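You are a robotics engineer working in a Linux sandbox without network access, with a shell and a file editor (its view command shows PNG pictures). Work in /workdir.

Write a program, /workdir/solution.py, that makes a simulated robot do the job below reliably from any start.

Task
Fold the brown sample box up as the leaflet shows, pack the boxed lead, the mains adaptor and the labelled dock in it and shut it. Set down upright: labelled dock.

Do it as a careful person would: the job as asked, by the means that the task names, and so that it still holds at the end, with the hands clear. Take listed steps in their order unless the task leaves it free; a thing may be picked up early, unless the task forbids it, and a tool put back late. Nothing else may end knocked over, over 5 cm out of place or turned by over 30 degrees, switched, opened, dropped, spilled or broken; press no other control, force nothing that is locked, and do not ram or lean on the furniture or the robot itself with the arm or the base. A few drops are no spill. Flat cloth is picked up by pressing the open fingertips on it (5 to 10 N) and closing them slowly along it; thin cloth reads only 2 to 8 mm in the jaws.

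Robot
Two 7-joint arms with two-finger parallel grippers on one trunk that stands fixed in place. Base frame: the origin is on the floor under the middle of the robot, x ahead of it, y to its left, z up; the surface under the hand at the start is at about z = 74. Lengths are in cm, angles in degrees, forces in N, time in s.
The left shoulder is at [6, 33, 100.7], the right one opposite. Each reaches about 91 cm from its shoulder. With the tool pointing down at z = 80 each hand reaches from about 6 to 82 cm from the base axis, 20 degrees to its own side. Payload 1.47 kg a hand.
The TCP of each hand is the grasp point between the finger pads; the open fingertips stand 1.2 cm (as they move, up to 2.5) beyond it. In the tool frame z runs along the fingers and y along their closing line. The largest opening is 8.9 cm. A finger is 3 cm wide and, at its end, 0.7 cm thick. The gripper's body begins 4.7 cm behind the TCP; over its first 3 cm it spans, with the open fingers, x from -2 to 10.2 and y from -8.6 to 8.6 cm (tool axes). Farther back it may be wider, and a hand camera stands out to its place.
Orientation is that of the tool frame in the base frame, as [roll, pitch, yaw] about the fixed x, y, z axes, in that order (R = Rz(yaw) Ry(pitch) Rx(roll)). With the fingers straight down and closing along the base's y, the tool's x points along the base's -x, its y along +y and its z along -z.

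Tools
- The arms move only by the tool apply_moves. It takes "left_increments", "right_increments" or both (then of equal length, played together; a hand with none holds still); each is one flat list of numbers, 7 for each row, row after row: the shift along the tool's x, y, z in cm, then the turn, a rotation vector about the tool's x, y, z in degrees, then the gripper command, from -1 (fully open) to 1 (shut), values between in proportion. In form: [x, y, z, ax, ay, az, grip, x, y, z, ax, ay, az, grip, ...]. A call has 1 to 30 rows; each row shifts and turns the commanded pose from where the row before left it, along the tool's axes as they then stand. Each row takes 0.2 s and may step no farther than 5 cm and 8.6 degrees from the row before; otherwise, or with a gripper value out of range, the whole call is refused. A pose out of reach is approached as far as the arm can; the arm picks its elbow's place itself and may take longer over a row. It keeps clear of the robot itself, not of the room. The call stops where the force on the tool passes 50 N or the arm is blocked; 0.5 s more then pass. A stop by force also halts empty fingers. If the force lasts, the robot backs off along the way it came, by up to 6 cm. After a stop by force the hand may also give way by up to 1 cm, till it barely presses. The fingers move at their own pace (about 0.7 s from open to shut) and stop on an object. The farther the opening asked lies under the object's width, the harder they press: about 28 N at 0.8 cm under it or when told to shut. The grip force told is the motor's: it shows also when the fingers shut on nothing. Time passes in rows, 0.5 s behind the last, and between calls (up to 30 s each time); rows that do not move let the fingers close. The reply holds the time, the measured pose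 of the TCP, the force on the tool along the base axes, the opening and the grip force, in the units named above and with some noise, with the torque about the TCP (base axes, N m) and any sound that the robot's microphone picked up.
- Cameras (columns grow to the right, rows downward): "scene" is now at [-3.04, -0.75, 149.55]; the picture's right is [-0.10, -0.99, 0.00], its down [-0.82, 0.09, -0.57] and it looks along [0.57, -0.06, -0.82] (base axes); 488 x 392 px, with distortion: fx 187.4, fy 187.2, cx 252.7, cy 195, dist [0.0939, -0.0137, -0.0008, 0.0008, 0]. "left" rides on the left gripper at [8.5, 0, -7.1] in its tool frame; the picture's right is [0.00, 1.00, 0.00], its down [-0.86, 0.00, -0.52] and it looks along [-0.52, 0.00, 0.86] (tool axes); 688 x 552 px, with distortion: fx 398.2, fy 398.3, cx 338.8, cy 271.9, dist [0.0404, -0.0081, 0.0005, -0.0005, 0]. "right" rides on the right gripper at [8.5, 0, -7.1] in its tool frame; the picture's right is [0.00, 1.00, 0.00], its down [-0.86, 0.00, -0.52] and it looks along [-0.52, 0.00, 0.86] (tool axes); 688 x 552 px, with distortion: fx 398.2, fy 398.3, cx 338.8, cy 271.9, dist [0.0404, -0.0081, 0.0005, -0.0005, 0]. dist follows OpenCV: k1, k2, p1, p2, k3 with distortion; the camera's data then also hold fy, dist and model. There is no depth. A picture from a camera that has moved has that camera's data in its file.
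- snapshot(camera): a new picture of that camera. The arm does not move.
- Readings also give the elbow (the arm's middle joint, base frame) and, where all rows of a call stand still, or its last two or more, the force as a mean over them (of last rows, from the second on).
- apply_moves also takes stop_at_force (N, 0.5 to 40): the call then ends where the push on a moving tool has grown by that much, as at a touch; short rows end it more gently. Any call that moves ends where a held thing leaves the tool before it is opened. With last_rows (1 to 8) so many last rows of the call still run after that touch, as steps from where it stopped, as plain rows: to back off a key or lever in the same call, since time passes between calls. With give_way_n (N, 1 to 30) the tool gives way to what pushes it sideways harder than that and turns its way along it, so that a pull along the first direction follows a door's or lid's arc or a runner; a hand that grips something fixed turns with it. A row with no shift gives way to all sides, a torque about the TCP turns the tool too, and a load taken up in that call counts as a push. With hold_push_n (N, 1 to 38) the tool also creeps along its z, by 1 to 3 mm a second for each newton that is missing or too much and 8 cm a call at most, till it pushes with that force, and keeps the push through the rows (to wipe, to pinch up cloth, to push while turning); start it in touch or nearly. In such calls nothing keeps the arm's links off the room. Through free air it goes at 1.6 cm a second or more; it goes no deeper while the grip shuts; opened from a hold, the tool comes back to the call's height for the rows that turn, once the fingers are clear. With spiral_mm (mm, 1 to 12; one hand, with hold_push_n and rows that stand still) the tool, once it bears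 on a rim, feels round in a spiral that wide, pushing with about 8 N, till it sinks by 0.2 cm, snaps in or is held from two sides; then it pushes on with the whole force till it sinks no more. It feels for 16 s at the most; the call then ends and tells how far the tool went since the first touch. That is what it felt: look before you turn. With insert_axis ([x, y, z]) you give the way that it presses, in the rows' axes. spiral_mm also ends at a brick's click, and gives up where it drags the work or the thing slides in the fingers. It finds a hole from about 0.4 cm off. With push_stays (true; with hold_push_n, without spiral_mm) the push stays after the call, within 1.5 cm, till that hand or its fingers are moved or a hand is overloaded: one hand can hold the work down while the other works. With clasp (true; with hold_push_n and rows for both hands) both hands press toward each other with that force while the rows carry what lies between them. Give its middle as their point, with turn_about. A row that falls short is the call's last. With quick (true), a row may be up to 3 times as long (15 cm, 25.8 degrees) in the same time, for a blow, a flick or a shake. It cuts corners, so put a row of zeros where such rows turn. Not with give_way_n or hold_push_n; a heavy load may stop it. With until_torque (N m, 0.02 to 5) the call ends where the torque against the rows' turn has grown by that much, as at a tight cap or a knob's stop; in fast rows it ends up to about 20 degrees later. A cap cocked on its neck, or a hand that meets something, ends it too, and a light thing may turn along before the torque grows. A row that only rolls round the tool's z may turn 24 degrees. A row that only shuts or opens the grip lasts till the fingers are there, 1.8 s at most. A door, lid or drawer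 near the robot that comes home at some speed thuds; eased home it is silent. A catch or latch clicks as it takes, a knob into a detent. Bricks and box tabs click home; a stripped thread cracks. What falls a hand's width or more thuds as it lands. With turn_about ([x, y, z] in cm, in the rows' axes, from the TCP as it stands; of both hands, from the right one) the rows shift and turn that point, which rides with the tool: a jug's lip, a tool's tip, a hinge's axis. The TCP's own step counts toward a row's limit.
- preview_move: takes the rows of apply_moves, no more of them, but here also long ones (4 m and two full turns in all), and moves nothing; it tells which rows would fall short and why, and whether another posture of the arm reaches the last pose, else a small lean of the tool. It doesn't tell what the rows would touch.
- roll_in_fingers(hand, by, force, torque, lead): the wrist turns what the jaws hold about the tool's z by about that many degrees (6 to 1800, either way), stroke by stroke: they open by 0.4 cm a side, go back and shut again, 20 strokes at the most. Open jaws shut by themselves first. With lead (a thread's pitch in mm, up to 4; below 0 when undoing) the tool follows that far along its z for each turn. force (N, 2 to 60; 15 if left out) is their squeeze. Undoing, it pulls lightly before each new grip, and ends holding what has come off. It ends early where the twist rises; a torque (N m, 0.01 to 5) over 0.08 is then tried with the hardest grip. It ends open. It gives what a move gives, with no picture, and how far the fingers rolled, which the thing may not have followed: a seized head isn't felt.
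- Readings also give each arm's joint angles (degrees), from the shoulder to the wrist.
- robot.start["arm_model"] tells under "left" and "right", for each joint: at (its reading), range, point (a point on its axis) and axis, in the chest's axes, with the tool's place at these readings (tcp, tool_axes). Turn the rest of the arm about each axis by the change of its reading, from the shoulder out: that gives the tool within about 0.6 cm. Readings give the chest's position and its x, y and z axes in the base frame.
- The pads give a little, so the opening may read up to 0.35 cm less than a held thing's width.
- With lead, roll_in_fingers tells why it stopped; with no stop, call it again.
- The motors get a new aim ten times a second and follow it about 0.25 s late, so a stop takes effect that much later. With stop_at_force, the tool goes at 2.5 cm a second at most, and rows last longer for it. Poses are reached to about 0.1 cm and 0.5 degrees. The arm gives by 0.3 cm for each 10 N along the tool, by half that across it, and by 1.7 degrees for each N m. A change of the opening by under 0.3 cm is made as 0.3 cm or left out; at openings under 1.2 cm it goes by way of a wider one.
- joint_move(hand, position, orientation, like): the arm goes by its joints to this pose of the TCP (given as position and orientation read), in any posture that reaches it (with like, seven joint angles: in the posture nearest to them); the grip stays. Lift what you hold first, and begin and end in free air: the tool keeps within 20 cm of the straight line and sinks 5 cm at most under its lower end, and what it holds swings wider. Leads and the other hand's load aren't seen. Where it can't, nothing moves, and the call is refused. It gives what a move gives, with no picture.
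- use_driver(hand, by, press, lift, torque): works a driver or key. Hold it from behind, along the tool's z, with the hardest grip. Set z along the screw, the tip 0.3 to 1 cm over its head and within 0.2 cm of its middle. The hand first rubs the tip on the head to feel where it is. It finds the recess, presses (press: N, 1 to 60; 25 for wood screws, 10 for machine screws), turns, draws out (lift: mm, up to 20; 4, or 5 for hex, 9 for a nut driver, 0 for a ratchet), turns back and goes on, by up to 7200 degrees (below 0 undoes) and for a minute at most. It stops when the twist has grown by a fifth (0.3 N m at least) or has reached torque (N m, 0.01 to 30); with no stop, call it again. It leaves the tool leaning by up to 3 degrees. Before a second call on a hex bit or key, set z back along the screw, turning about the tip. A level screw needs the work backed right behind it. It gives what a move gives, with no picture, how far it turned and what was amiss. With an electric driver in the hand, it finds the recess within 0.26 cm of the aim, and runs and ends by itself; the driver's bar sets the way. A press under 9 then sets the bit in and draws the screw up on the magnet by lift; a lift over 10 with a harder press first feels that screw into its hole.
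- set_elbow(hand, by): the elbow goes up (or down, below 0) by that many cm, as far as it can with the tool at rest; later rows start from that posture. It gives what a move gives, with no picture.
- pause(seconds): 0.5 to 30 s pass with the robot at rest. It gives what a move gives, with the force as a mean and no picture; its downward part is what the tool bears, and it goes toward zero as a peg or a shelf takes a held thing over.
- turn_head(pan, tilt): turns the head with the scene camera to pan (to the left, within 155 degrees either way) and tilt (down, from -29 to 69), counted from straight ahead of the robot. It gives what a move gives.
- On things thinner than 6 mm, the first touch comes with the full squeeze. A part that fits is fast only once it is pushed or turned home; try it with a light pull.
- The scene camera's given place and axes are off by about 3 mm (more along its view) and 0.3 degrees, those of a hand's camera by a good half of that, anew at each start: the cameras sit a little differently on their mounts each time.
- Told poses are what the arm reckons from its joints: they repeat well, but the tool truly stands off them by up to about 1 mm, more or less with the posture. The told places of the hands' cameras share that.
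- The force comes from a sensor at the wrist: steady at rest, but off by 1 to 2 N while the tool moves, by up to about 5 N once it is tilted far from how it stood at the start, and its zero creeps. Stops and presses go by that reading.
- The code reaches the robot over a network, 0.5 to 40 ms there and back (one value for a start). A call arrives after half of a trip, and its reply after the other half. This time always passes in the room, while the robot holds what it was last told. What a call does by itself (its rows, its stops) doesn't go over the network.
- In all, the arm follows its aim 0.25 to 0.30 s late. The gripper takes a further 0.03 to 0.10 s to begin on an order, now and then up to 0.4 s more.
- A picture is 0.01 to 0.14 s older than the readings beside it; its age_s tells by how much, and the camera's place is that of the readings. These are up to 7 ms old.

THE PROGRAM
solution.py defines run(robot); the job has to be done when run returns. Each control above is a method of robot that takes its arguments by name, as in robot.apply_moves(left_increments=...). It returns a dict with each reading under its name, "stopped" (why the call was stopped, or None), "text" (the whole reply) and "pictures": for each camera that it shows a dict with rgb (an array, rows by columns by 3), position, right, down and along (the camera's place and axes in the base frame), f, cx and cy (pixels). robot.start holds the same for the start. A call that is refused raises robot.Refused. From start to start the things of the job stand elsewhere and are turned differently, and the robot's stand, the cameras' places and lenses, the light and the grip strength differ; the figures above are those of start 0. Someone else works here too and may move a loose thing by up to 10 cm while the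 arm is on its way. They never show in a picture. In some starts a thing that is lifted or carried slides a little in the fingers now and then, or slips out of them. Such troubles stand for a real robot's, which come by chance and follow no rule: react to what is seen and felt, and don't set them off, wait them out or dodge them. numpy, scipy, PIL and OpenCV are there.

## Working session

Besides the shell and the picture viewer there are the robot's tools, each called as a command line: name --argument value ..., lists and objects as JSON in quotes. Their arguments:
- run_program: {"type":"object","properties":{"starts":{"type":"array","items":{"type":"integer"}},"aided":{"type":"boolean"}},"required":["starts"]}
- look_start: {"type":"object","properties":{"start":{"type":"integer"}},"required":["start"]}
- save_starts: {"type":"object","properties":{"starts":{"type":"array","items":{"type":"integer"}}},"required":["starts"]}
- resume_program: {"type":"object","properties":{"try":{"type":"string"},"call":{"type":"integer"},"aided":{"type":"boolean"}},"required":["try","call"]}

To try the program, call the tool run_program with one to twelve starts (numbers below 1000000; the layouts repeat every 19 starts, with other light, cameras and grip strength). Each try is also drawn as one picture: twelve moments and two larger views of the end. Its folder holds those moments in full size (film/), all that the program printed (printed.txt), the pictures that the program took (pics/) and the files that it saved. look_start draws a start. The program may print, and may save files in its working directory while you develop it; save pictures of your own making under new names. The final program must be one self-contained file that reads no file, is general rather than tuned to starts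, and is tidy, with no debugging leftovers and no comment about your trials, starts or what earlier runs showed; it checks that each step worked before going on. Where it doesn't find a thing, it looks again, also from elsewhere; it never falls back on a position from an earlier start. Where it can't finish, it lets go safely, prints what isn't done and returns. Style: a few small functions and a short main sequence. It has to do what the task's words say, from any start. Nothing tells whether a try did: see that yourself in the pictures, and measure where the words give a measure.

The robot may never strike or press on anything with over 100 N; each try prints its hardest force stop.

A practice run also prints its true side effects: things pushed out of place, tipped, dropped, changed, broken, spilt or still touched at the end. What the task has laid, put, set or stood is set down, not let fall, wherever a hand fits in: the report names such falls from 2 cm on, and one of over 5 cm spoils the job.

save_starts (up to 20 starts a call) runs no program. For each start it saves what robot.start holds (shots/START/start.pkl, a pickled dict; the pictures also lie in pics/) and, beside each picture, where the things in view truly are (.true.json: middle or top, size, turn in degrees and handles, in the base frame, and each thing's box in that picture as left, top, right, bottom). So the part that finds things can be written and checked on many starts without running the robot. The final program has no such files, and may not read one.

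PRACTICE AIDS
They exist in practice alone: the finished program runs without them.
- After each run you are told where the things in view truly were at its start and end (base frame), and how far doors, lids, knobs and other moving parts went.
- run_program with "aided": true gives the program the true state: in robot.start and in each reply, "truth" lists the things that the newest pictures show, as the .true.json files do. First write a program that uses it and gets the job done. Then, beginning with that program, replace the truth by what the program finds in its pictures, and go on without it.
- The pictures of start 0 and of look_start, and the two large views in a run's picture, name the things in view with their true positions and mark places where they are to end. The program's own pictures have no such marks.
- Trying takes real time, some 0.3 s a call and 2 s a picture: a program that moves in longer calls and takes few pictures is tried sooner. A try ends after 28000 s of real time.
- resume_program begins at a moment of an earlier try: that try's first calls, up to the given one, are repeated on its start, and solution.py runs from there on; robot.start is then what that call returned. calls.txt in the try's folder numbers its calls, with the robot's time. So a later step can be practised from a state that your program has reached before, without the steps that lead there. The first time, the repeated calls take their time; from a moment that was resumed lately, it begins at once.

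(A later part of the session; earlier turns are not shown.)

run_program --starts '[123,124,125,126,127,128,129,130,131]'

```text
start 123: the program ran to its end; ended at 29 s after 15 calls; force stops 0; side effects: none; picture: runs/077_start123/film.png
truly, at the start (base frame, cm): brown sample box middle [50.9, 33.8, 74.3], turned -13.0 degrees; boxed lead middle [42.1, -24.4, 75.4], turned -124.0 degrees; brown sample box inside top [50.9, 33.9, 74.4], turned -13.0 degrees; mains adaptor middle [35.5, -19.5, 75.7], turned -129.0 degrees; labelled dock middle [28.6, -14.6, 76.8], turned -122.0 degrees; brown sample box front wall middle [48.3, 22.2, 74.3], turned to 0.1 degrees (shut 90.0, open 0.0); brown sample box wall top middle [47.5, 18.8, 74.3], turned to -0.0 degrees (shut 90.0, open 0.0); brown sample box left front ear middle [34.5, 25.9, 74.2], turned to 0.1 degrees (shut 90.0, open 0.0); brown sample box left side middle [36.9, 36.9, 74.2], turned to 1.1 degrees (shut 90.0, open 0.0); brown sample box inner wall middle [46.8, 15.5, 74.3], turned to -0.0 degrees (shut 90.0, open 0.0); brown sample box back wall middle [53.5, 45.3, 74.3], turned to 0.8 degrees (shut 90.0, open 0.0); brown sample box right front ear middle [62.4, 19.6, 74.4], turned to -0.0 degrees (shut 90.0, open 0.0); brown sample box right side middle [64.8, 30.6, 74.4], turned to -0.1 degrees (shut 90.0, open 0.0); brown sample box left back ear middle [39.4, 47.9, 74.2], turned to 0.8 degrees (shut 90.0, open 0.0); yellow tray middle [35.5, -19.5, 74.6], turned -126.0 degrees; brown sample box right back ear middle [67.3, 41.6, 74.4], turned to -0.0 degrees (shut 90.0, open 0.0)
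truly, at the end (base frame, cm): brown sample box middle [50.4, 31.5, 74.2], turned -12.0 degrees; boxed lead middle [42.1, -24.4, 75.4], turned -124.0 degrees; brown sample box inside top [50.5, 31.6, 74.3], turned -12.0 degrees; mains adaptor middle [35.5, -19.5, 75.7], turned -129.0 degrees; labelled dock middle [28.6, -14.6, 76.8], turned -122.0 degrees; brown sample box left lid wing middle [42.6, 57.2, 74.7], turned to -0.0 degrees (shut 90.0, open 0.0); brown sample box left back ear middle [38.8, 45.5, 74.3], turned to 0.8 degrees (shut 90.0, open 0.0); brown sample box lid middle [55.3, 54.1, 74.7], turned to 0.8 degrees (shut 90.0, open 0.0); brown sample box lid flap middle [57.6, 64.7, 75.0], turned to -0.4 degrees (shut 90.0, open 0.0); polishing cloth middle [74.4, -37.8, 76.2], its own corners [[74.2, -35.5, 74.3], [64.8, -38.6, 74.1], [76.6, -34.5, 79.1], [85.9, -39.0, 74.1]], 19% lying open; brown sample box back wall middle [52.9, 43.0, 74.3], turned to 1.2 degrees (shut 90.0, open 0.0); yellow tray middle [35.5, -19.5, 74.6], turned -126.0 degrees; brown sample box left side middle [36.4, 34.5, 74.2], turned to 1.1 degrees (shut 90.0, open 0.0); brown sample box right lid wing middle [68.2, 51.7, 74.7], turned to 0.1 degrees (shut 90.0, open 0.0); grey t-shirt middle [72.7, 60.7, 78.4], its own corners (two of the hem, then the upper outer ends) [[73.5, 50.9, 74.4], [70.8, 62.0, 74.1], [85.8, 54.0, 75.3], [66.4, 52.6, 74.1]], the middle of its top edge [75.8, 72.7, 74.4], 12% lying open; brown sample box right back ear middle [66.8, 39.4, 74.2], turned to -0.0 degrees (shut 90.0, open 0.0)
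truly, parts that move: brown sample box front wall turns from 90 (shut) to 0 (open) degrees: 0.1 at the start, 0.1 to 0.3 on the way, 0.2 at the end; brown sample box wall top turns from 90 (shut) to 0 (open) degrees: -0 at the start, -0 to 0.1 on the way, 0.1 at the end; brown sample box left front ear turns from 90 (shut) to 0 (open) degrees: 0.1 at the start, 0.1 to 0.3 on the way, 0.3 at the end; brown sample box left side turns from 90 (shut) to 0 (open) degrees: 1.1 at the start, 1.1 to 1.1 on the way, 1.1 at the end; brown sample box inner wall turns from 90 (shut) to 0 (open) degrees: -0 at the start, -0 to -0 on the way, -0 at the end; brown sample box back wall turns from 90 (shut) to 0 (open) degrees: 0.8 at the start, 0.8 to 1.2 on the way, 1.2 at the end; brown sample box right front ear turns from 90 (shut) to 0 (open) degrees: -0 at the start, -0 to 0.4 on the way, 0.4 at the end; brown sample box right side turns from 90 (shut) to 0 (open) degrees: -0.1 at the start, -0.1 to 0 on the way, 0 at the end
Not done: finding the blank, folding the sides, folding the ears, folding the front wall, folding the back wall, bending the flap and the wings, packing, shutting the lid (a cloth is caught on the card and does not slide off it).

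start 124: the program ran to its end; ended at 1188 s after 531 calls; force stops 0; side effects: none; picture: runs/077_start124/film.png
truly, at the start (base frame, cm): brown sample box middle [57.1, 26.4, 74.1], turned -20.0 degrees; boxed lead middle [58.2, -38.2, 75.4], turned -167.0 degrees; brown sample box inside top [57.1, 26.5, 74.3], turned -20.0 degrees; mains adaptor middle [56.7, -30.2, 75.7], turned -172.0 degrees; labelled dock middle [55.1, -21.8, 76.8], turned -165.0 degrees; brown sample box left front ear middle [39.7, 20.8, 74.1], turned to -0.0 degrees (shut 90.0, open 0.0); brown sample box left side middle [43.6, 31.3, 74.1], turned to 0.0 degrees (shut 90.0, open 0.0); brown sample box front wall middle [52.9, 15.3, 74.1], turned to -0.0 degrees (shut 90.0, open 0.0); brown sample box wall top middle [51.7, 12.0, 74.1], turned to 0.0 degrees (shut 90.0, open 0.0); brown sample box inner wall middle [50.5, 8.8, 74.1], turned to 0.0 degrees (shut 90.0, open 0.0); yellow tray middle [56.7, -30.2, 74.6], turned -169.0 degrees; brown sample box left back ear middle [47.6, 41.9, 74.1], turned to 0.0 degrees (shut 90.0, open 0.0); brown sample box back wall middle [61.2, 37.4, 74.1], turned to -0.0 degrees (shut 90.0, open 0.0); brown sample box right front ear middle [66.5, 10.8, 74.1], turned to -0.0 degrees (shut 90.0, open 0.0); brown sample box right side middle [70.5, 21.4, 74.1], turned to 0.0 degrees (shut 90.0, open 0.0); brown sample box right back ear middle [74.4, 31.9, 74.1], turned to 0.0 degrees (shut 90.0, open 0.0)
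truly, at the end (base frame, cm): brown sample box middle [46.2, 1.7, 74.1], turned 1.0 degrees; brown sample box inside top [46.2, 1.8, 74.3], turned 1.0 degrees; mains adaptor middle [42.2, -2.6, 75.6], turned -89.0 degrees; labelled dock middle [42.0, 4.9, 76.7], turned -179.0 degrees; yellow tray middle [56.7, -30.2, 74.6], turned -169.0 degrees; brown sample box wall top middle [46.4, -6.7, 80.4], turned to 93.9 degrees (shut 90.0, open 0.0); brown sample box front wall middle [46.4, -7.0, 77.3], turned to 89.6 degrees (shut 90.0, open 0.0); brown sample box inner wall middle [46.4, -6.3, 77.3], turned to 86.4 degrees (shut 90.0, open 0.0); brown sample box lid middle [46.2, 2.4, 80.1], turned to 94.2 degrees (shut 90.0, open 0.0); brown sample box right side middle [57.4, 1.8, 77.3], turned to 89.7 degrees (shut 90.0, open 0.0); brown sample box left lid wing middle [35.6, 1.9, 77.7], turned to 90.6 degrees (shut 90.0, open 0.0); brown sample box left side middle [35.1, 1.5, 77.3], turned to 89.7 degrees (shut 90.0, open 0.0)
truly, parts that move: brown sample box left front ear turns from 90 (shut) to 0 (open) degrees: -0 at the start, -38.1 to 142.6 on the way, 89.6 at the end; brown sample box left side turns from 90 (shut) to 0 (open) degrees: 0 at the start, 0 to 149.4 on the way, 89.7 at the end; brown sample box front wall turns from 90 (shut) to 0 (open) degrees: -0 at the start, -0.8 to 90.7 on the way, 89.6 at the end; brown sample box wall top turns from 90 (shut) to 0 (open) degrees: 0 at the start, -0.1 to 93.9 on the way, 93.9 at the end; brown sample box inner wall turns from 90 (shut) to 0 (open) degrees: 0 at the start, 0 to 110.4 on the way, 86.4 at the end; brown sample box left back ear turns from 90 (shut) to 0 (open) degrees: 0 at the start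, -38 to 144.1 on the way, 89.5 at the end; brown sample box back wall turns from 90 (shut) to 0 (open) degrees: -0 at the start, -2.6 to 90.4 on the way, 88.1 at the end; brown sample box right front ear turns from 90 (shut) to 0 (open) degrees: -0 at the start, -27.9 to 145.3 on the way, 89.6 at the end
The box is folded, packed and shut.

start 125: the program ran to its end; ended at 1247 s after 558 calls; force stops 0; side effects: none; picture: runs/077_start125/film.png
truly, at the start (base frame, cm): brown sample box middle [59.5, 28.0, 74.1], turned 142.0 degrees; boxed lead middle [65.7, -38.3, 75.4], turned -175.0 degrees; brown sample box inside top [59.4, 27.9, 74.3], turned 142.0 degrees; mains adaptor middle [65.3, -30.1, 75.7], turned 180.0 degrees; labelled dock middle [64.9, -21.6, 76.8], turned -173.0 degrees; brown sample box back wall middle [52.3, 18.7, 74.1], turned to -0.0 degrees (shut 90.0, open 0.0); brown sample box right back ear middle [41.3, 27.8, 74.1], turned to 0.0 degrees (shut 90.0, open 0.0); brown sample box lid middle [45.4, 9.7, 74.1], turned to -0.0 degrees (shut 90.0, open 0.0); brown sample box right side middle [48.2, 36.8, 74.1], turned to 0.0 degrees (shut 90.0, open 0.0); brown sample box left back ear middle [64.0, 10.4, 74.1], turned to 0.0 degrees (shut 90.0, open 0.0); brown sample box right lid wing middle [34.8, 17.4, 74.1], turned to 0.0 degrees (shut 90.0, open 0.0); brown sample box left side middle [70.9, 19.3, 74.1], turned to 0.0 degrees (shut 90.0, open 0.0); brown sample box left lid wing middle [55.6, 1.4, 74.1], turned to 0.0 degrees (shut 90.0, open 0.0); brown sample box front wall middle [66.7, 37.4, 74.1], turned to -0.0 degrees (shut 90.0, open 0.0); brown sample box lid flap middle [38.8, 1.1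, 74.1], turned to -0.0 degrees (shut 90.0, open 0.0); brown sample box right front ear middle [55.1, 45.7, 74.1], turned to -0.0 degrees (shut 90.0, open 0.0)
truly, at the end (base frame, cm): yellow tray middle [65.3, -30.1, 74.6], turned -177.0 degrees; brown sample box wall top middle [46.7, 26.1, 80.4], turned to 94.0 degrees (shut 90.0, open 0.0); brown sample box front wall middle [46.7, 26.5, 77.3], turned to 89.6 degrees (shut 90.0, open 0.0); brown sample box inner wall middle [46.7, 25.8, 77.3], turned to 86.4 degrees (shut 90.0, open 0.0); brown sample box lid flap middle [46.7, 25.4, 77.1], turned to 84.5 degrees (shut 90.0, open 0.0)
truly, parts that move: brown sample box back wall turns from 90 (shut) to 0 (open) degrees: -0 at the start, -0.1 to 90.4 on the way, 88.1 at the end; brown sample box right back ear turns from 90 (shut) to 0 (open) degrees: 0 at the start, -46.2 to 145.1 on the way, 89.6 at the end; brown sample box lid turns from 90 (shut) to 0 (open) degrees: -0 at the start, -1.4 to 94.2 on the way, 94.2 at the end; brown sample box right side turns from 90 (shut) to 0 (open) degrees: 0 at the start, 0 to 151.6 on the way, 89.7 at the end; brown sample box left back ear turns from 90 (shut) to 0 (open) degrees: 0 at the start, -27.9 to 142.3 on the way, 89.5 at the end; brown sample box right lid wing turns from 90 (shut) to 0 (open) degrees: 0 at the start, 0 to 154.2 on the way, 90.6 at the end; brown sample box left side turns from 90 (shut) to 0 (open) degrees: 0 at the start, 0 to 146.7 on the way, 89.7 at the end; brown sample box left lid wing turns from 90 (shut) to 0 (open) degrees: 0 at the start, 0 to 153.8 on the way, 90.3 at the end
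The box is folded, packed and shut.

start 126: the program ran to its end; ended at 1081 s after 483 calls; force stops 0; side effects: none; picture: runs/077_start126/film.png
truly, at the start (base frame, cm): brown sample box middle [57.3, 33.4, 74.1], turned 162.0 degrees; boxed lead middle [39.7, -37.8, 75.4], turned 160.0 degrees; brown sample box inside top [57.3, 33.3, 74.3], turned 162.0 degrees; mains adaptor middle [42.7, -30.2, 75.7], turned 155.0 degrees; labelled dock middle [45.9, -22.3, 76.8], turned 162.0 degrees; yellow tray middle [42.7, -30.2, 74.6], turned 158.0 degrees; brown sample box lid flap middle [46.9, 1.1, 74.1], turned to -0.0 degrees (shut 90.0, open 0.0); brown sample box right lid wing middle [37.6, 15.1, 74.1], turned to 0.0 degrees (shut 90.0, open 0.0); brown sample box lid middle [50.2, 11.4, 74.1], turned to 0.0 degrees (shut 90.0, open 0.0); brown sample box right back ear middle [40.3, 27.1, 74.1], turned to 0.0 degrees (shut 90.0, open 0.0); brown sample box back wall middle [53.7, 22.2, 74.1], turned to -0.0 degrees (shut 90.0, open 0.0); brown sample box left lid wing middle [62.6, 7.0, 74.1], turned to 0.0 degrees (shut 90.0, open 0.0); brown sample box right side middle [43.7, 37.8, 74.1], turned to 0.0 degrees (shut 90.0, open 0.0); brown sample box left back ear middle [67.5, 18.3, 74.1], turned to 0.0 degrees (shut 90.0, open 0.0); brown sample box left side middle [70.9, 29.0, 74.1], turned to 0.0 degrees (shut 90.0, open 0.0)
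truly, at the end (base frame, cm): yellow tray middle [42.8, -30.2, 74.6], turned 158.0 degrees; brown sample box wall top middle [43.6, 29.1, 80.4], turned to 94.5 degrees (shut 90.0, open 0.0); polishing cloth middle [79.4, -37.8, 76.2], its own corners [[79.2, -35.5, 74.3], [69.8, -38.6, 74.1], [81.6, -34.5, 79.1], [90.9, -39.0, 74.1]], 19% lying open; brown sample box front wall middle [43.6, 29.5, 77.3], turned to 89.6 degrees (shut 90.0, open 0.0); brown sample box inner wall middle [43.6, 28.8, 77.3], turned to 85.8 degrees (shut 90.0, open 0.0); brown sample box lid flap middle [43.6, 28.4, 77.1], turned to 84.5 degrees (shut 90.0, open 0.0); brown sample box lid middle [43.4, 20.1, 80.1], turned to 94.2 degrees (shut 90.0, open 0.0); grey t-shirt middle [77.8, 61.6, 78.4], its own corners (two of the hem, then the upper outer ends) [[78.5, 52.3, 74.3], [75.9, 62.7, 74.2], [90.2, 53.6, 75.2], [71.8, 54.8, 74.1]], the middle of its top edge [80.9, 72.6, 74.4], 12% lying open
truly, parts that move: brown sample box lid flap turns from 90 (shut) to 0 (open) degrees: -0 at the start, -0 to 103.2 on the way, 84.5 at the end; brown sample box right lid wing turns from 90 (shut) to 0 (open) degrees: 0 at the start, 0 to 153.4 on the way, 90 at the end; brown sample box lid turns from 90 (shut) to 0 (open) degrees: 0 at the start, -1.3 to 94.2 on the way, 94.2 at the end; brown sample box right back ear turns from 90 (shut) to 0 (open) degrees: 0 at the start, -49.3 to 142.7 on the way, 89.5 at the end; brown sample box back wall turns from 90 (shut) to 0 (open) degrees: -0 at the start, -6.2 to 90.5 on the way, 88.1 at the end; brown sample box left lid wing turns from 90 (shut) to 0 (open) degrees: 0 at the start, 0 to 154.7 on the way, 90.4 at the end; brown sample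 box right side turns from 90 (shut) to 0 (open) degrees: 0 at the start, 0 to 152.4 on the way, 89.8 at the end; brown sample box left back ear turns from 90 (shut) to 0 (open) degrees: 0 at the start, -27.9 to 141 on the way, 89.5 at the end
The box is folded, packed and shut.

start 127: the program ran to its end; ended at 1228 s after 544 calls; force stops 0; side effects: none; picture: runs/077_start127/film.png
truly, at the start (base frame, cm): brown sample box middle [44.6, 25.9, 74.1], turned -160.0 degrees; boxed lead middle [54.4, -23.2, 75.4], turned -57.0 degrees; brown sample box inside top [44.7, 25.7, 74.3], turned -160.0 degrees; mains adaptor middle [47.4, -27.4, 75.7], turned -62.0 degrees; labelled dock middle [40.1, -31.7, 76.8], turned -55.0 degrees; yellow tray middle [47.4, -27.4, 74.6], turned -59.0 degrees; brown sample box lid flap middle [56.4, -6.0, 74.1], turned to -0.0 degrees (shut 90.0, open 0.0); brown sample box right back ear middle [35.1, 10.4, 74.1], turned to 0.0 degrees (shut 90.0, open 0.0); brown sample box right lid wing middle [40.4, -0.7, 74.1], turned to 0.0 degrees (shut 90.0, open 0.0); brown sample box right side middle [31.2, 21.0, 74.1], turned to 0.0 degrees (shut 90.0, open 0.0); brown sample box back wall middle [48.7, 14.8, 74.1], turned to -0.0 degrees (shut 90.0, open 0.0); brown sample box lid middle [52.6, 4.2, 74.1], turned to 0.0 degrees (shut 90.0, open 0.0); polishing cloth middle [74.4, -37.8, 76.2], its own corners [[74.2, -35.5, 74.3], [64.8, -38.6, 74.1], [76.6, -34.5, 79.1], [85.9, -39.0, 74.1]], 19% lying open; brown sample box right front ear middle [27.3, 31.5, 74.1], turned to -0.0 degrees (shut 90.0, open 0.0); brown sample box front wall middle [40.5, 37.0, 74.1], turned to -0.0 degrees (shut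 90.0, open 0.0); brown sample box left back ear middle [61.9, 20.3, 74.1], turned to 0.0 degrees (shut 90.0, open 0.0)
truly, at the end (base frame, cm): yellow tray middle [47.4, -27.5, 74.6], turned -59.0 degrees; polishing cloth middle [74.4, -37.8, 76.2], its own corners [[74.2, -35.5, 74.3], [64.8, -38.6, 74.1], [76.6, -34.5, 79.1], [85.9, -39.0, 74.1]], 19% lying open; brown sample box wall top middle [43.3, 29.4, 80.4], turned to 94.5 degrees (shut 90.0, open 0.0); brown sample box front wall middle [43.3, 29.7, 77.3], turned to 89.6 degrees (shut 90.0, open 0.0); brown sample box inner wall middle [43.3, 29.1, 77.3], turned to 85.9 degrees (shut 90.0, open 0.0); brown sample box lid flap middle [43.3, 28.6, 77.1], turned to 84.5 degrees (shut 90.0, open 0.0); grey t-shirt middle [72.8, 61.6, 78.4], its own corners (two of the hem, then the upper outer ends) [[73.5, 52.3, 74.3], [70.9, 62.7, 74.2], [85.2, 53.6, 75.2], [66.8, 54.8, 74.1]], the middle of its top edge [75.9, 72.6, 74.4], 12% lying open; brown sample box lid middle [43.2, 20.3, 80.1], turned to 94.2 degrees (shut 90.0, open 0.0)
truly, parts that move: brown sample box lid flap turns from 90 (shut) to 0 (open) degrees: -0 at the start, -0 to 101.5 on the way, 84.5 at the end; brown sample box right back ear turns from 90 (shut) to 0 (open) degrees: 0 at the start, -45.9 to 145.2 on the way, 89.5 at the end; brown sample box right lid wing turns from 90 (shut) to 0 (open) degrees: 0 at the start, 0 to 154.5 on the way, 90.4 at the end; brown sample box right side turns from 90 (shut) to 0 (open) degrees: 0 at the start, 0 to 151.5 on the way, 89.8 at the end; brown sample box back wall turns from 90 (shut) to 0 (open) degrees: -0 at the start, -5.4 to 90.4 on the way, 88.1 at the end; brown sample box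 lid turns from 90 (shut) to 0 (open) degrees: 0 at the start, -1.2 to 94.2 on the way, 94.2 at the end; brown sample box right front ear turns from 90 (shut) to 0 (open) degrees: -0 at the start, -45.9 to 142.6 on the way, 89.6 at the end; brown sample box front wall turns from 90 (shut) to 0 (open) degrees: -0 at the start, -0.6 to 90.6 on the way, 89.6 at the end
The box is folded, packed and shut.

start 128: the program ran to its end; ended at 1079 s after 480 calls; force stops 0; side effects: none; picture: runs/077_start128/film.png
truly, at the start (base frame, cm): brown sample box middle [47.5, 26.8, 74.1], turned -149.0 degrees; boxed lead middle [56.1, -32.7, 75.4], turned -156.0 degrees; brown sample box inside top [47.5, 26.6, 74.3], turned -149.0 degrees; mains adaptor middle [53.1, -25.1, 75.7], turned -161.0 degrees; labelled dock middle [50.0, -17.2, 76.8], turned -154.0 degrees; brown sample box left back ear middle [65.5, 24.5, 74.1], turned to 0.0 degrees (shut 90.0, open 0.0); brown sample box back wall middle [53.5, 16.6, 74.1], turned to -0.0 degrees (shut 90.0, open 0.0); yellow tray middle [53.1, -25.1, 74.6], turned -158.0 degrees; brown sample box left side middle [59.7, 34.1, 74.1], turned to 0.0 degrees (shut 90.0, open 0.0); brown sample box left lid wing middle [70.8, 13.4, 74.1], turned to 0.0 degrees (shut 90.0, open 0.0); brown sample box lid middle [59.4, 6.9, 74.1], turned to 0.0 degrees (shut 90.0, open 0.0); brown sample box left front ear middle [53.9, 43.8, 74.1], turned to -0.0 degrees (shut 90.0, open 0.0); brown sample box right back ear middle [41.0, 9.7, 74.1], turned to 0.0 degrees (shut 90.0, open 0.0); brown sample box right lid wing middle [48.3, -0.2, 74.1], turned to 0.0 degrees (shut 90.0, open 0.0); box leaflet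 middle [91.2, 16.1, 87.3], turned -93.0 degrees; brown sample box front wall middle [41.4, 36.9, 74.1], turned to -0.0 degrees (shut 90.0, open 0.0)
truly, at the end (base frame, cm): yellow tray middle [53.1, -25.1, 74.6], turned -158.0 degrees; brown sample box wall top middle [43.3, 30.7, 80.4], turned to 94.8 degrees (shut 90.0, open 0.0); brown sample box front wall middle [43.3, 31.0, 77.3], turned to 89.6 degrees (shut 90.0, open 0.0); brown sample box inner wall middle [43.3, 30.4, 77.3], turned to 85.6 degrees (shut 90.0, open 0.0); brown sample box lid flap middle [43.3, 29.9, 77.1], turned to 84.5 degrees (shut 90.0, open 0.0); polishing cloth middle [84.4, -37.8, 76.2], its own corners [[84.2, -35.5, 74.3], [74.8, -38.6, 74.1], [86.6, -34.5, 79.1], [95.9, -39.1, 74.1]], 19% lying open; brown sample box lid middle [43.2, 21.6, 80.1], turned to 94.2 degrees (shut 90.0, open 0.0); brown sample box right side middle [32.1, 22.4, 77.3], turned to 89.8 degrees (shut 90.0, open 0.0); brown sample box right lid wing middle [32.5, 22.0, 77.7], turned to 90.0 degrees (shut 90.0, open 0.0)
truly, parts that move: brown sample box left back ear turns from 90 (shut) to 0 (open) degrees: 0 at the start, -27.9 to 142.8 on the way, 89.5 at the end; brown sample box back wall turns from 90 (shut) to 0 (open) degrees: -0 at the start, -0.1 to 90.4 on the way, 88.1 at the end; brown sample box left side turns from 90 (shut) to 0 (open) degrees: 0 at the start, 0 to 147.1 on the way, 89.8 at the end; brown sample box left lid wing turns from 90 (shut) to 0 (open) degrees: 0 at the start, 0 to 155.1 on the way, 91 at the end; brown sample box lid turns from 90 (shut) to 0 (open) degrees: 0 at the start, -1.7 to 94.2 on the way, 94.2 at the end; brown sample box left front ear turns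 from 90 (shut) to 0 (open) degrees: -0 at the start, -27.9 to 142.8 on the way, 89.6 at the end; brown sample box right back ear turns from 90 (shut) to 0 (open) degrees: 0 at the start, -51.7 to 144.7 on the way, 89.5 at the end; brown sample box right lid wing turns from 90 (shut) to 0 (open) degrees: 0 at the start, 0 to 153.2 on the way, 90 at the end
The box is folded, packed and shut.

start 129: the program ran to its end; ended at 1077 s after 481 calls; force stops 0; side effects: none; picture: runs/077_start129/film.png
truly, at the start (base frame, cm): brown sample box middle [44.6, 28.0, 74.1], turned -176.0 degrees; boxed lead middle [61.6, -18.5, 75.4], turned 8.0 degrees; brown sample box inside top [44.6, 27.8, 74.3], turned -176.0 degrees; mains adaptor middle [62.4, -26.7, 75.7], turned 3.0 degrees; labelled dock middle [63.2, -35.1, 76.8], turned 10.0 degrees; brown sample box back wall middle [45.3, 16.2, 74.1], turned to -0.0 degrees (shut 90.0, open 0.0); brown sample box left side middle [58.9, 28.8, 74.1], turned to 0.0 degrees (shut 90.0, open 0.0); brown sample box left back ear middle [59.5, 17.6, 74.1], turned to 0.0 degrees (shut 90.0, open 0.0); brown sample box front wall middle [43.8, 39.8, 74.1], turned to -0.0 degrees (shut 90.0, open 0.0); brown sample box lid flap middle [46.7, -5.9, 74.1], turned to -0.0 degrees (shut 90.0, open 0.0); brown sample box left front ear middle [58.1, 40.1, 74.1], turned to -0.0 degrees (shut 90.0, open 0.0); brown sample box right side middle [30.3, 27.1, 74.1], turned to -0.0 degrees (shut 90.0, open 0.0); brown sample box wall top middle [43.6, 43.2, 74.1], turned to -0.0 degrees (shut 90.0, open 0.0); brown sample box right back ear middle [31.0, 15.8, 74.1], turned to 0.0 degrees (shut 90.0, open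 0.0); brown sample box lid middle [46.0, 4.9, 74.1], turned to 0.0 degrees (shut 90.0, open 0.0); brown sample box inner wall middle [43.4, 46.7, 74.1], turned to -0.0 degrees (shut 90.0, open 0.0)
truly, at the end (base frame, cm): yellow tray middle [62.4, -26.7, 74.6], turned 6.0 degrees; brown sample box wall top middle [43.5, 29.1, 80.4], turned to 94.5 degrees (shut 90.0, open 0.0); brown sample box front wall middle [43.5, 29.4, 77.3], turned to 89.6 degrees (shut 90.0, open 0.0); brown sample box inner wall middle [43.4, 28.8, 77.3], turned to 85.9 degrees (shut 90.0, open 0.0); brown sample box lid flap middle [43.4, 28.3, 77.1], turned to 84.5 degrees (shut 90.0, open 0.0); polishing cloth middle [84.4, -37.8, 76.2], its own corners [[84.2, -35.5, 74.3], [74.8, -38.6, 74.1], [86.6, -34.5, 79.1], [95.9, -39.1, 74.1]], 19% lying open; brown sample box lid middle [43.3, 20.0, 80.1], turned to 94.2 degrees (shut 90.0, open 0.0)
truly, parts that move: brown sample box back wall turns from 90 (shut) to 0 (open) degrees: -0 at the start, -0.7 to 90.4 on the way, 88.1 at the end; brown sample box left side turns from 90 (shut) to 0 (open) degrees: 0 at the start, 0 to 146.9 on the way, 89.8 at the end; brown sample box left back ear turns from 90 (shut) to 0 (open) degrees: 0 at the start, -27.9 to 145.2 on the way, 89.5 at the end; brown sample box front wall turns from 90 (shut) to 0 (open) degrees: -0 at the start, -0.2 to 90.5 on the way, 89.6 at the end; brown sample box lid flap turns from 90 (shut) to 0 (open) degrees: -0 at the start, -0 to 104.5 on the way, 84.5 at the end; brown sample box left front ear turns from 90 (shut) to 0 (open) degrees: -0 at the start, -27.9 to 144.9 on the way, 89.6 at the end; brown sample box right side turns from 90 (shut) to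 0 (open) degrees: -0 at the start, -0 to 153.7 on the way, 89.8 at the end; brown sample box wall top turns from 90 (shut) to 0 (open) degrees: -0 at the start, -0.1 to 98.3 on the way, 94.5 at the end
The box is folded, packed and shut.

start 130: the program ran to its end; ended at 1026 s after 463 calls; force stops 0; side effects: none; picture: runs/077_start130/film.png
truly, at the start (base frame, cm): brown sample box middle [53.4, 24.5, 74.1], turned -171.0 degrees; boxed lead middle [50.1, -20.6, 75.4], turned -20.0 degrees; brown sample box inside top [53.5, 24.3, 74.3], turned -171.0 degrees; mains adaptor middle [47.0, -28.2, 75.7], turned -25.0 degrees; labelled dock middle [43.8, -36.1, 76.8], turned -18.0 degrees; yellow tray middle [47.0, -28.2, 74.6], turned -22.0 degrees; brown sample box lid flap middle [58.9, -9.0, 74.1], turned to -0.0 degrees (shut 90.0, open 0.0); brown sample box right back ear middle [41.1, 11.1, 74.1], turned to 0.0 degrees (shut 90.0, open 0.0); brown sample box right side middle [39.3, 22.2, 74.1], turned to 0.0 degrees (shut 90.0, open 0.0); brown sample box right lid wing middle [44.2, -0.8, 74.1], turned to 0.0 degrees (shut 90.0, open 0.0); brown sample box back wall middle [55.3, 12.8, 74.1], turned to -0.0 degrees (shut 90.0, open 0.0); brown sample box right front ear middle [37.5, 33.4, 74.1], turned to -0.0 degrees (shut 90.0, open 0.0); brown sample box lid middle [57.1, 1.7, 74.1], turned to 0.0 degrees (shut 90.0, open 0.0); brown sample box front wall middle [51.6, 36.2, 74.1], turned to -0.0 degrees (shut 90.0, open 0.0); brown sample box wall top middle [51.0, 39.6, 74.1], turned to -0.0 degrees (shut 90.0, open 0.0); brown sample box left back ear middle [69.4, 15.7, 74.1], turned to 0.0 degrees (shut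 90.0, open 0.0)
truly, at the end (base frame, cm): yellow tray middle [47.0, -28.2, 74.6], turned -22.0 degrees; brown sample box wall top middle [43.3, 29.3, 80.4], turned to 94.7 degrees (shut 90.0, open 0.0); brown sample box front wall middle [43.3, 29.6, 77.3], turned to 89.6 degrees (shut 90.0, open 0.0); brown sample box inner wall middle [43.3, 28.9, 77.3], turned to 85.7 degrees (shut 90.0, open 0.0); brown sample box lid flap middle [43.3, 28.5, 77.1], turned to 84.5 degrees (shut 90.0, open 0.0); polishing cloth middle [84.4, -37.8, 76.2], its own corners [[84.2, -35.5, 74.3], [74.8, -38.6, 74.1], [86.6, -34.5, 79.1], [95.9, -39.1, 74.1]], 19% lying open; brown sample box lid middle [43.2, 20.2, 80.1], turned to 94.2 degrees (shut 90.0, open 0.0)
truly, parts that move: brown sample box lid flap turns from 90 (shut) to 0 (open) degrees: -0 at the start, -0 to 107.7 on the way, 84.5 at the end; brown sample box right back ear turns from 90 (shut) to 0 (open) degrees: 0 at the start, -44.2 to 143.6 on the way, 89.5 at the end; brown sample box right side turns from 90 (shut) to 0 (open) degrees: 0 at the start, 0 to 151 on the way, 89.8 at the end; brown sample box right lid wing turns from 90 (shut) to 0 (open) degrees: 0 at the start, 0 to 154 on the way, 90.4 at the end; brown sample box back wall turns from 90 (shut) to 0 (open) degrees: -0 at the start, -5.8 to 90.5 on the way, 88.1 at the end; brown sample box right front ear turns from 90 (shut) to 0 (open) degrees: -0 at the start, -44.2 to 145.4 on the way, 89.6 at the end; brown sample box lid turns from 90 (shut) to 0 (open) degrees: 0 at the start, -1.5 to 94.2 on the way, 94.2 at the end; brown sample box front wall turns from 90 (shut) to 0 (open) degrees: -0 at the start, -0 to 90.4 on the way,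 89.6 at the end
The box is folded, packed and shut.

start 131: the program ran to its end; ended at 1059 s after 476 calls; force stops 0; side effects: none; picture: runs/077_start131/film.png
truly, at the start (base frame, cm): brown sample box middle [42.6, 20.1, 74.1], turned 165.0 degrees; boxed lead middle [56.4, -36.0, 75.4], turned -111.0 degrees; brown sample box inside top [42.5, 20.0, 74.3], turned 165.0 degrees; mains adaptor middle [48.8, -32.9, 75.7], turned -116.0 degrees; labelled dock middle [40.9, -29.6, 76.8], turned -109.0 degrees; yellow tray middle [48.8, -32.9, 74.6], turned -113.0 degrees; brown sample box left lid wing middle [49.3, -5.9, 74.1], turned to 0.0 degrees (shut 90.0, open 0.0); brown sample box lid flap middle [33.9, -12.7, 74.1], turned to -0.0 degrees (shut 90.0, open 0.0); brown sample box back wall middle [39.5, 8.7, 74.1], turned to -0.0 degrees (shut 90.0, open 0.0); brown sample box right back ear middle [25.9, 12.9, 74.1], turned to 0.0 degrees (shut 90.0, open 0.0); brown sample box lid middle [36.6, -2.2, 74.1], turned to -0.0 degrees (shut 90.0, open 0.0); brown sample box right side middle [28.7, 23.8, 74.1], turned to 0.0 degrees (shut 90.0, open 0.0); brown sample box right lid wing middle [23.8, 0.8, 74.1], turned to 0.0 degrees (shut 90.0, open 0.0); brown sample box left back ear middle [53.5, 5.6, 74.1], turned to 0.0 degrees (shut 90.0, open 0.0); brown sample box left side middle [56.4, 16.5, 74.1], turned to 0.0 degrees (shut 90.0, open 0.0); brown sample box front wall middle [45.6, 31.6, 74.1], turned to -0.0 degrees (shut 90.0, open 0.0)
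truly, at the end (base frame, cm): yellow tray middle [48.8, -32.9, 74.6], turned -113.0 degrees; brown sample box wall top middle [43.2, 29.5, 80.4], turned to 94.6 degrees (shut 90.0, open 0.0); brown sample box front wall middle [43.2, 29.9, 77.3], turned to 89.6 degrees (shut 90.0, open 0.0); brown sample box inner wall middle [43.2, 29.2, 77.3], turned to 85.8 degrees (shut 90.0, open 0.0); polishing cloth middle [79.4, -42.8, 76.2], its own corners [[79.2, -40.5, 74.3], [69.8, -43.6, 74.1], [81.6, -39.5, 79.1], [90.9, -44.0, 74.1]], 19% lying open; brown sample box lid flap middle [43.2, 28.8, 77.1], turned to 84.5 degrees (shut 90.0, open 0.0); brown sample box lid middle [43.1, 20.5, 80.1], turned to 94.2 degrees (shut 90.0, open 0.0); grey t-shirt middle [77.8, 56.6, 78.4], its own corners (two of the hem, then the upper outer ends) [[78.5, 47.3, 74.3], [75.9, 57.7, 74.2], [90.2, 48.6, 75.2], [71.8, 49.8, 74.1]], the middle of its top edge [80.9, 67.6, 74.4], 12% lying open; box leaflet middle [84.1, -3.6, 87.3], turned -89.0 degrees; brown sample box right side middle [31.9, 21.4, 77.3], turned to 89.8 degrees (shut 90.0, open 0.0); brown sample box right lid wing middle [32.4, 20.9, 77.7], turned to 89.9 degrees (shut 90.0, open 0.0)
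truly, parts that move: brown sample box left lid wing turns from 90 (shut) to 0 (open) degrees: 0 at the start, 0 to 154.5 on the way, 90.5 at the end; brown sample box lid flap turns from 90 (shut) to 0 (open) degrees: -0 at the start, -0 to 101 on the way, 84.5 at the end; brown sample box back wall turns from 90 (shut) to 0 (open) degrees: -0 at the start, -5.9 to 90.5 on the way, 88.1 at the end; brown sample box right back ear turns from 90 (shut) to 0 (open) degrees: 0 at the start, -43.7 to 143.4 on the way, 89.6 at the end; brown sample box lid turns from 90 (shut) to 0 (open) degrees: -0 at the start, -1.4 to 94.2 on the way, 94.2 at the end; brown sample box right side turns from 90 (shut) to 0 (open) degrees: 0 at the start, 0 to 150.9 on the way, 89.8 at the end; brown sample box right lid wing turns from 90 (shut) to 0 (open) degrees: 0 at the start, 0 to 153.2 on the way, 89.9 at the end; brown sample box left back ear turns from 90 (shut) to 0 (open) degrees: 0 at the start, -28 to 142.8 on the way, 89.5 at the end
The box is folded, packed and shut.
```

```bash
cd /workdir; cmp solution.py final_077.py && echo same; ls runs/077_start125 runs/077_start125/film | head -30; ls runs/077_start125/pics | tail -8
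```

```text
same
runs/077_start125:
calls.txt
film
film.png
pics
printed.txt
solution.py

runs/077_start125/film:
00_0s.png
01_74s.png
02_185s.png
03_351s.png
04_472s.png
05_605s.png
06_781s.png
07_861s.png
08_944s.png
09_1026s.png
10_1147s.png
11_1247s.png
589_left.json
589_left.png
590_scene.json
590_scene.png
596_left.json
596_left.png
597_scene.json
597_scene.png
```

```bash
cd /workdir && python3 - <<'EOF'
import glob
from PIL import Image
ims=[]
for s in range(124,132):
    fs=sorted(glob.glob(f'runs/077_start{s}/pics/*.png'),key=lambda f:int(f.split('/')[-1].split('_')[0]))
    hand=[f for f in fs if 'scene' not in f]
    ims.append([Image.open(f).convert('RGB').resize((300,240)) for f in (hand[-4],hand[-1])])
M=Image.new('RGB',(1200,960))
for k,(a,b) in enumerate(ims):
    M.paste(a,(600*(k%2),240*(k//2))); M.paste(b,(600*(k%2)+300,240*(k//2)))
M.save('v.png')
EOF
```

```text
(no output)
```

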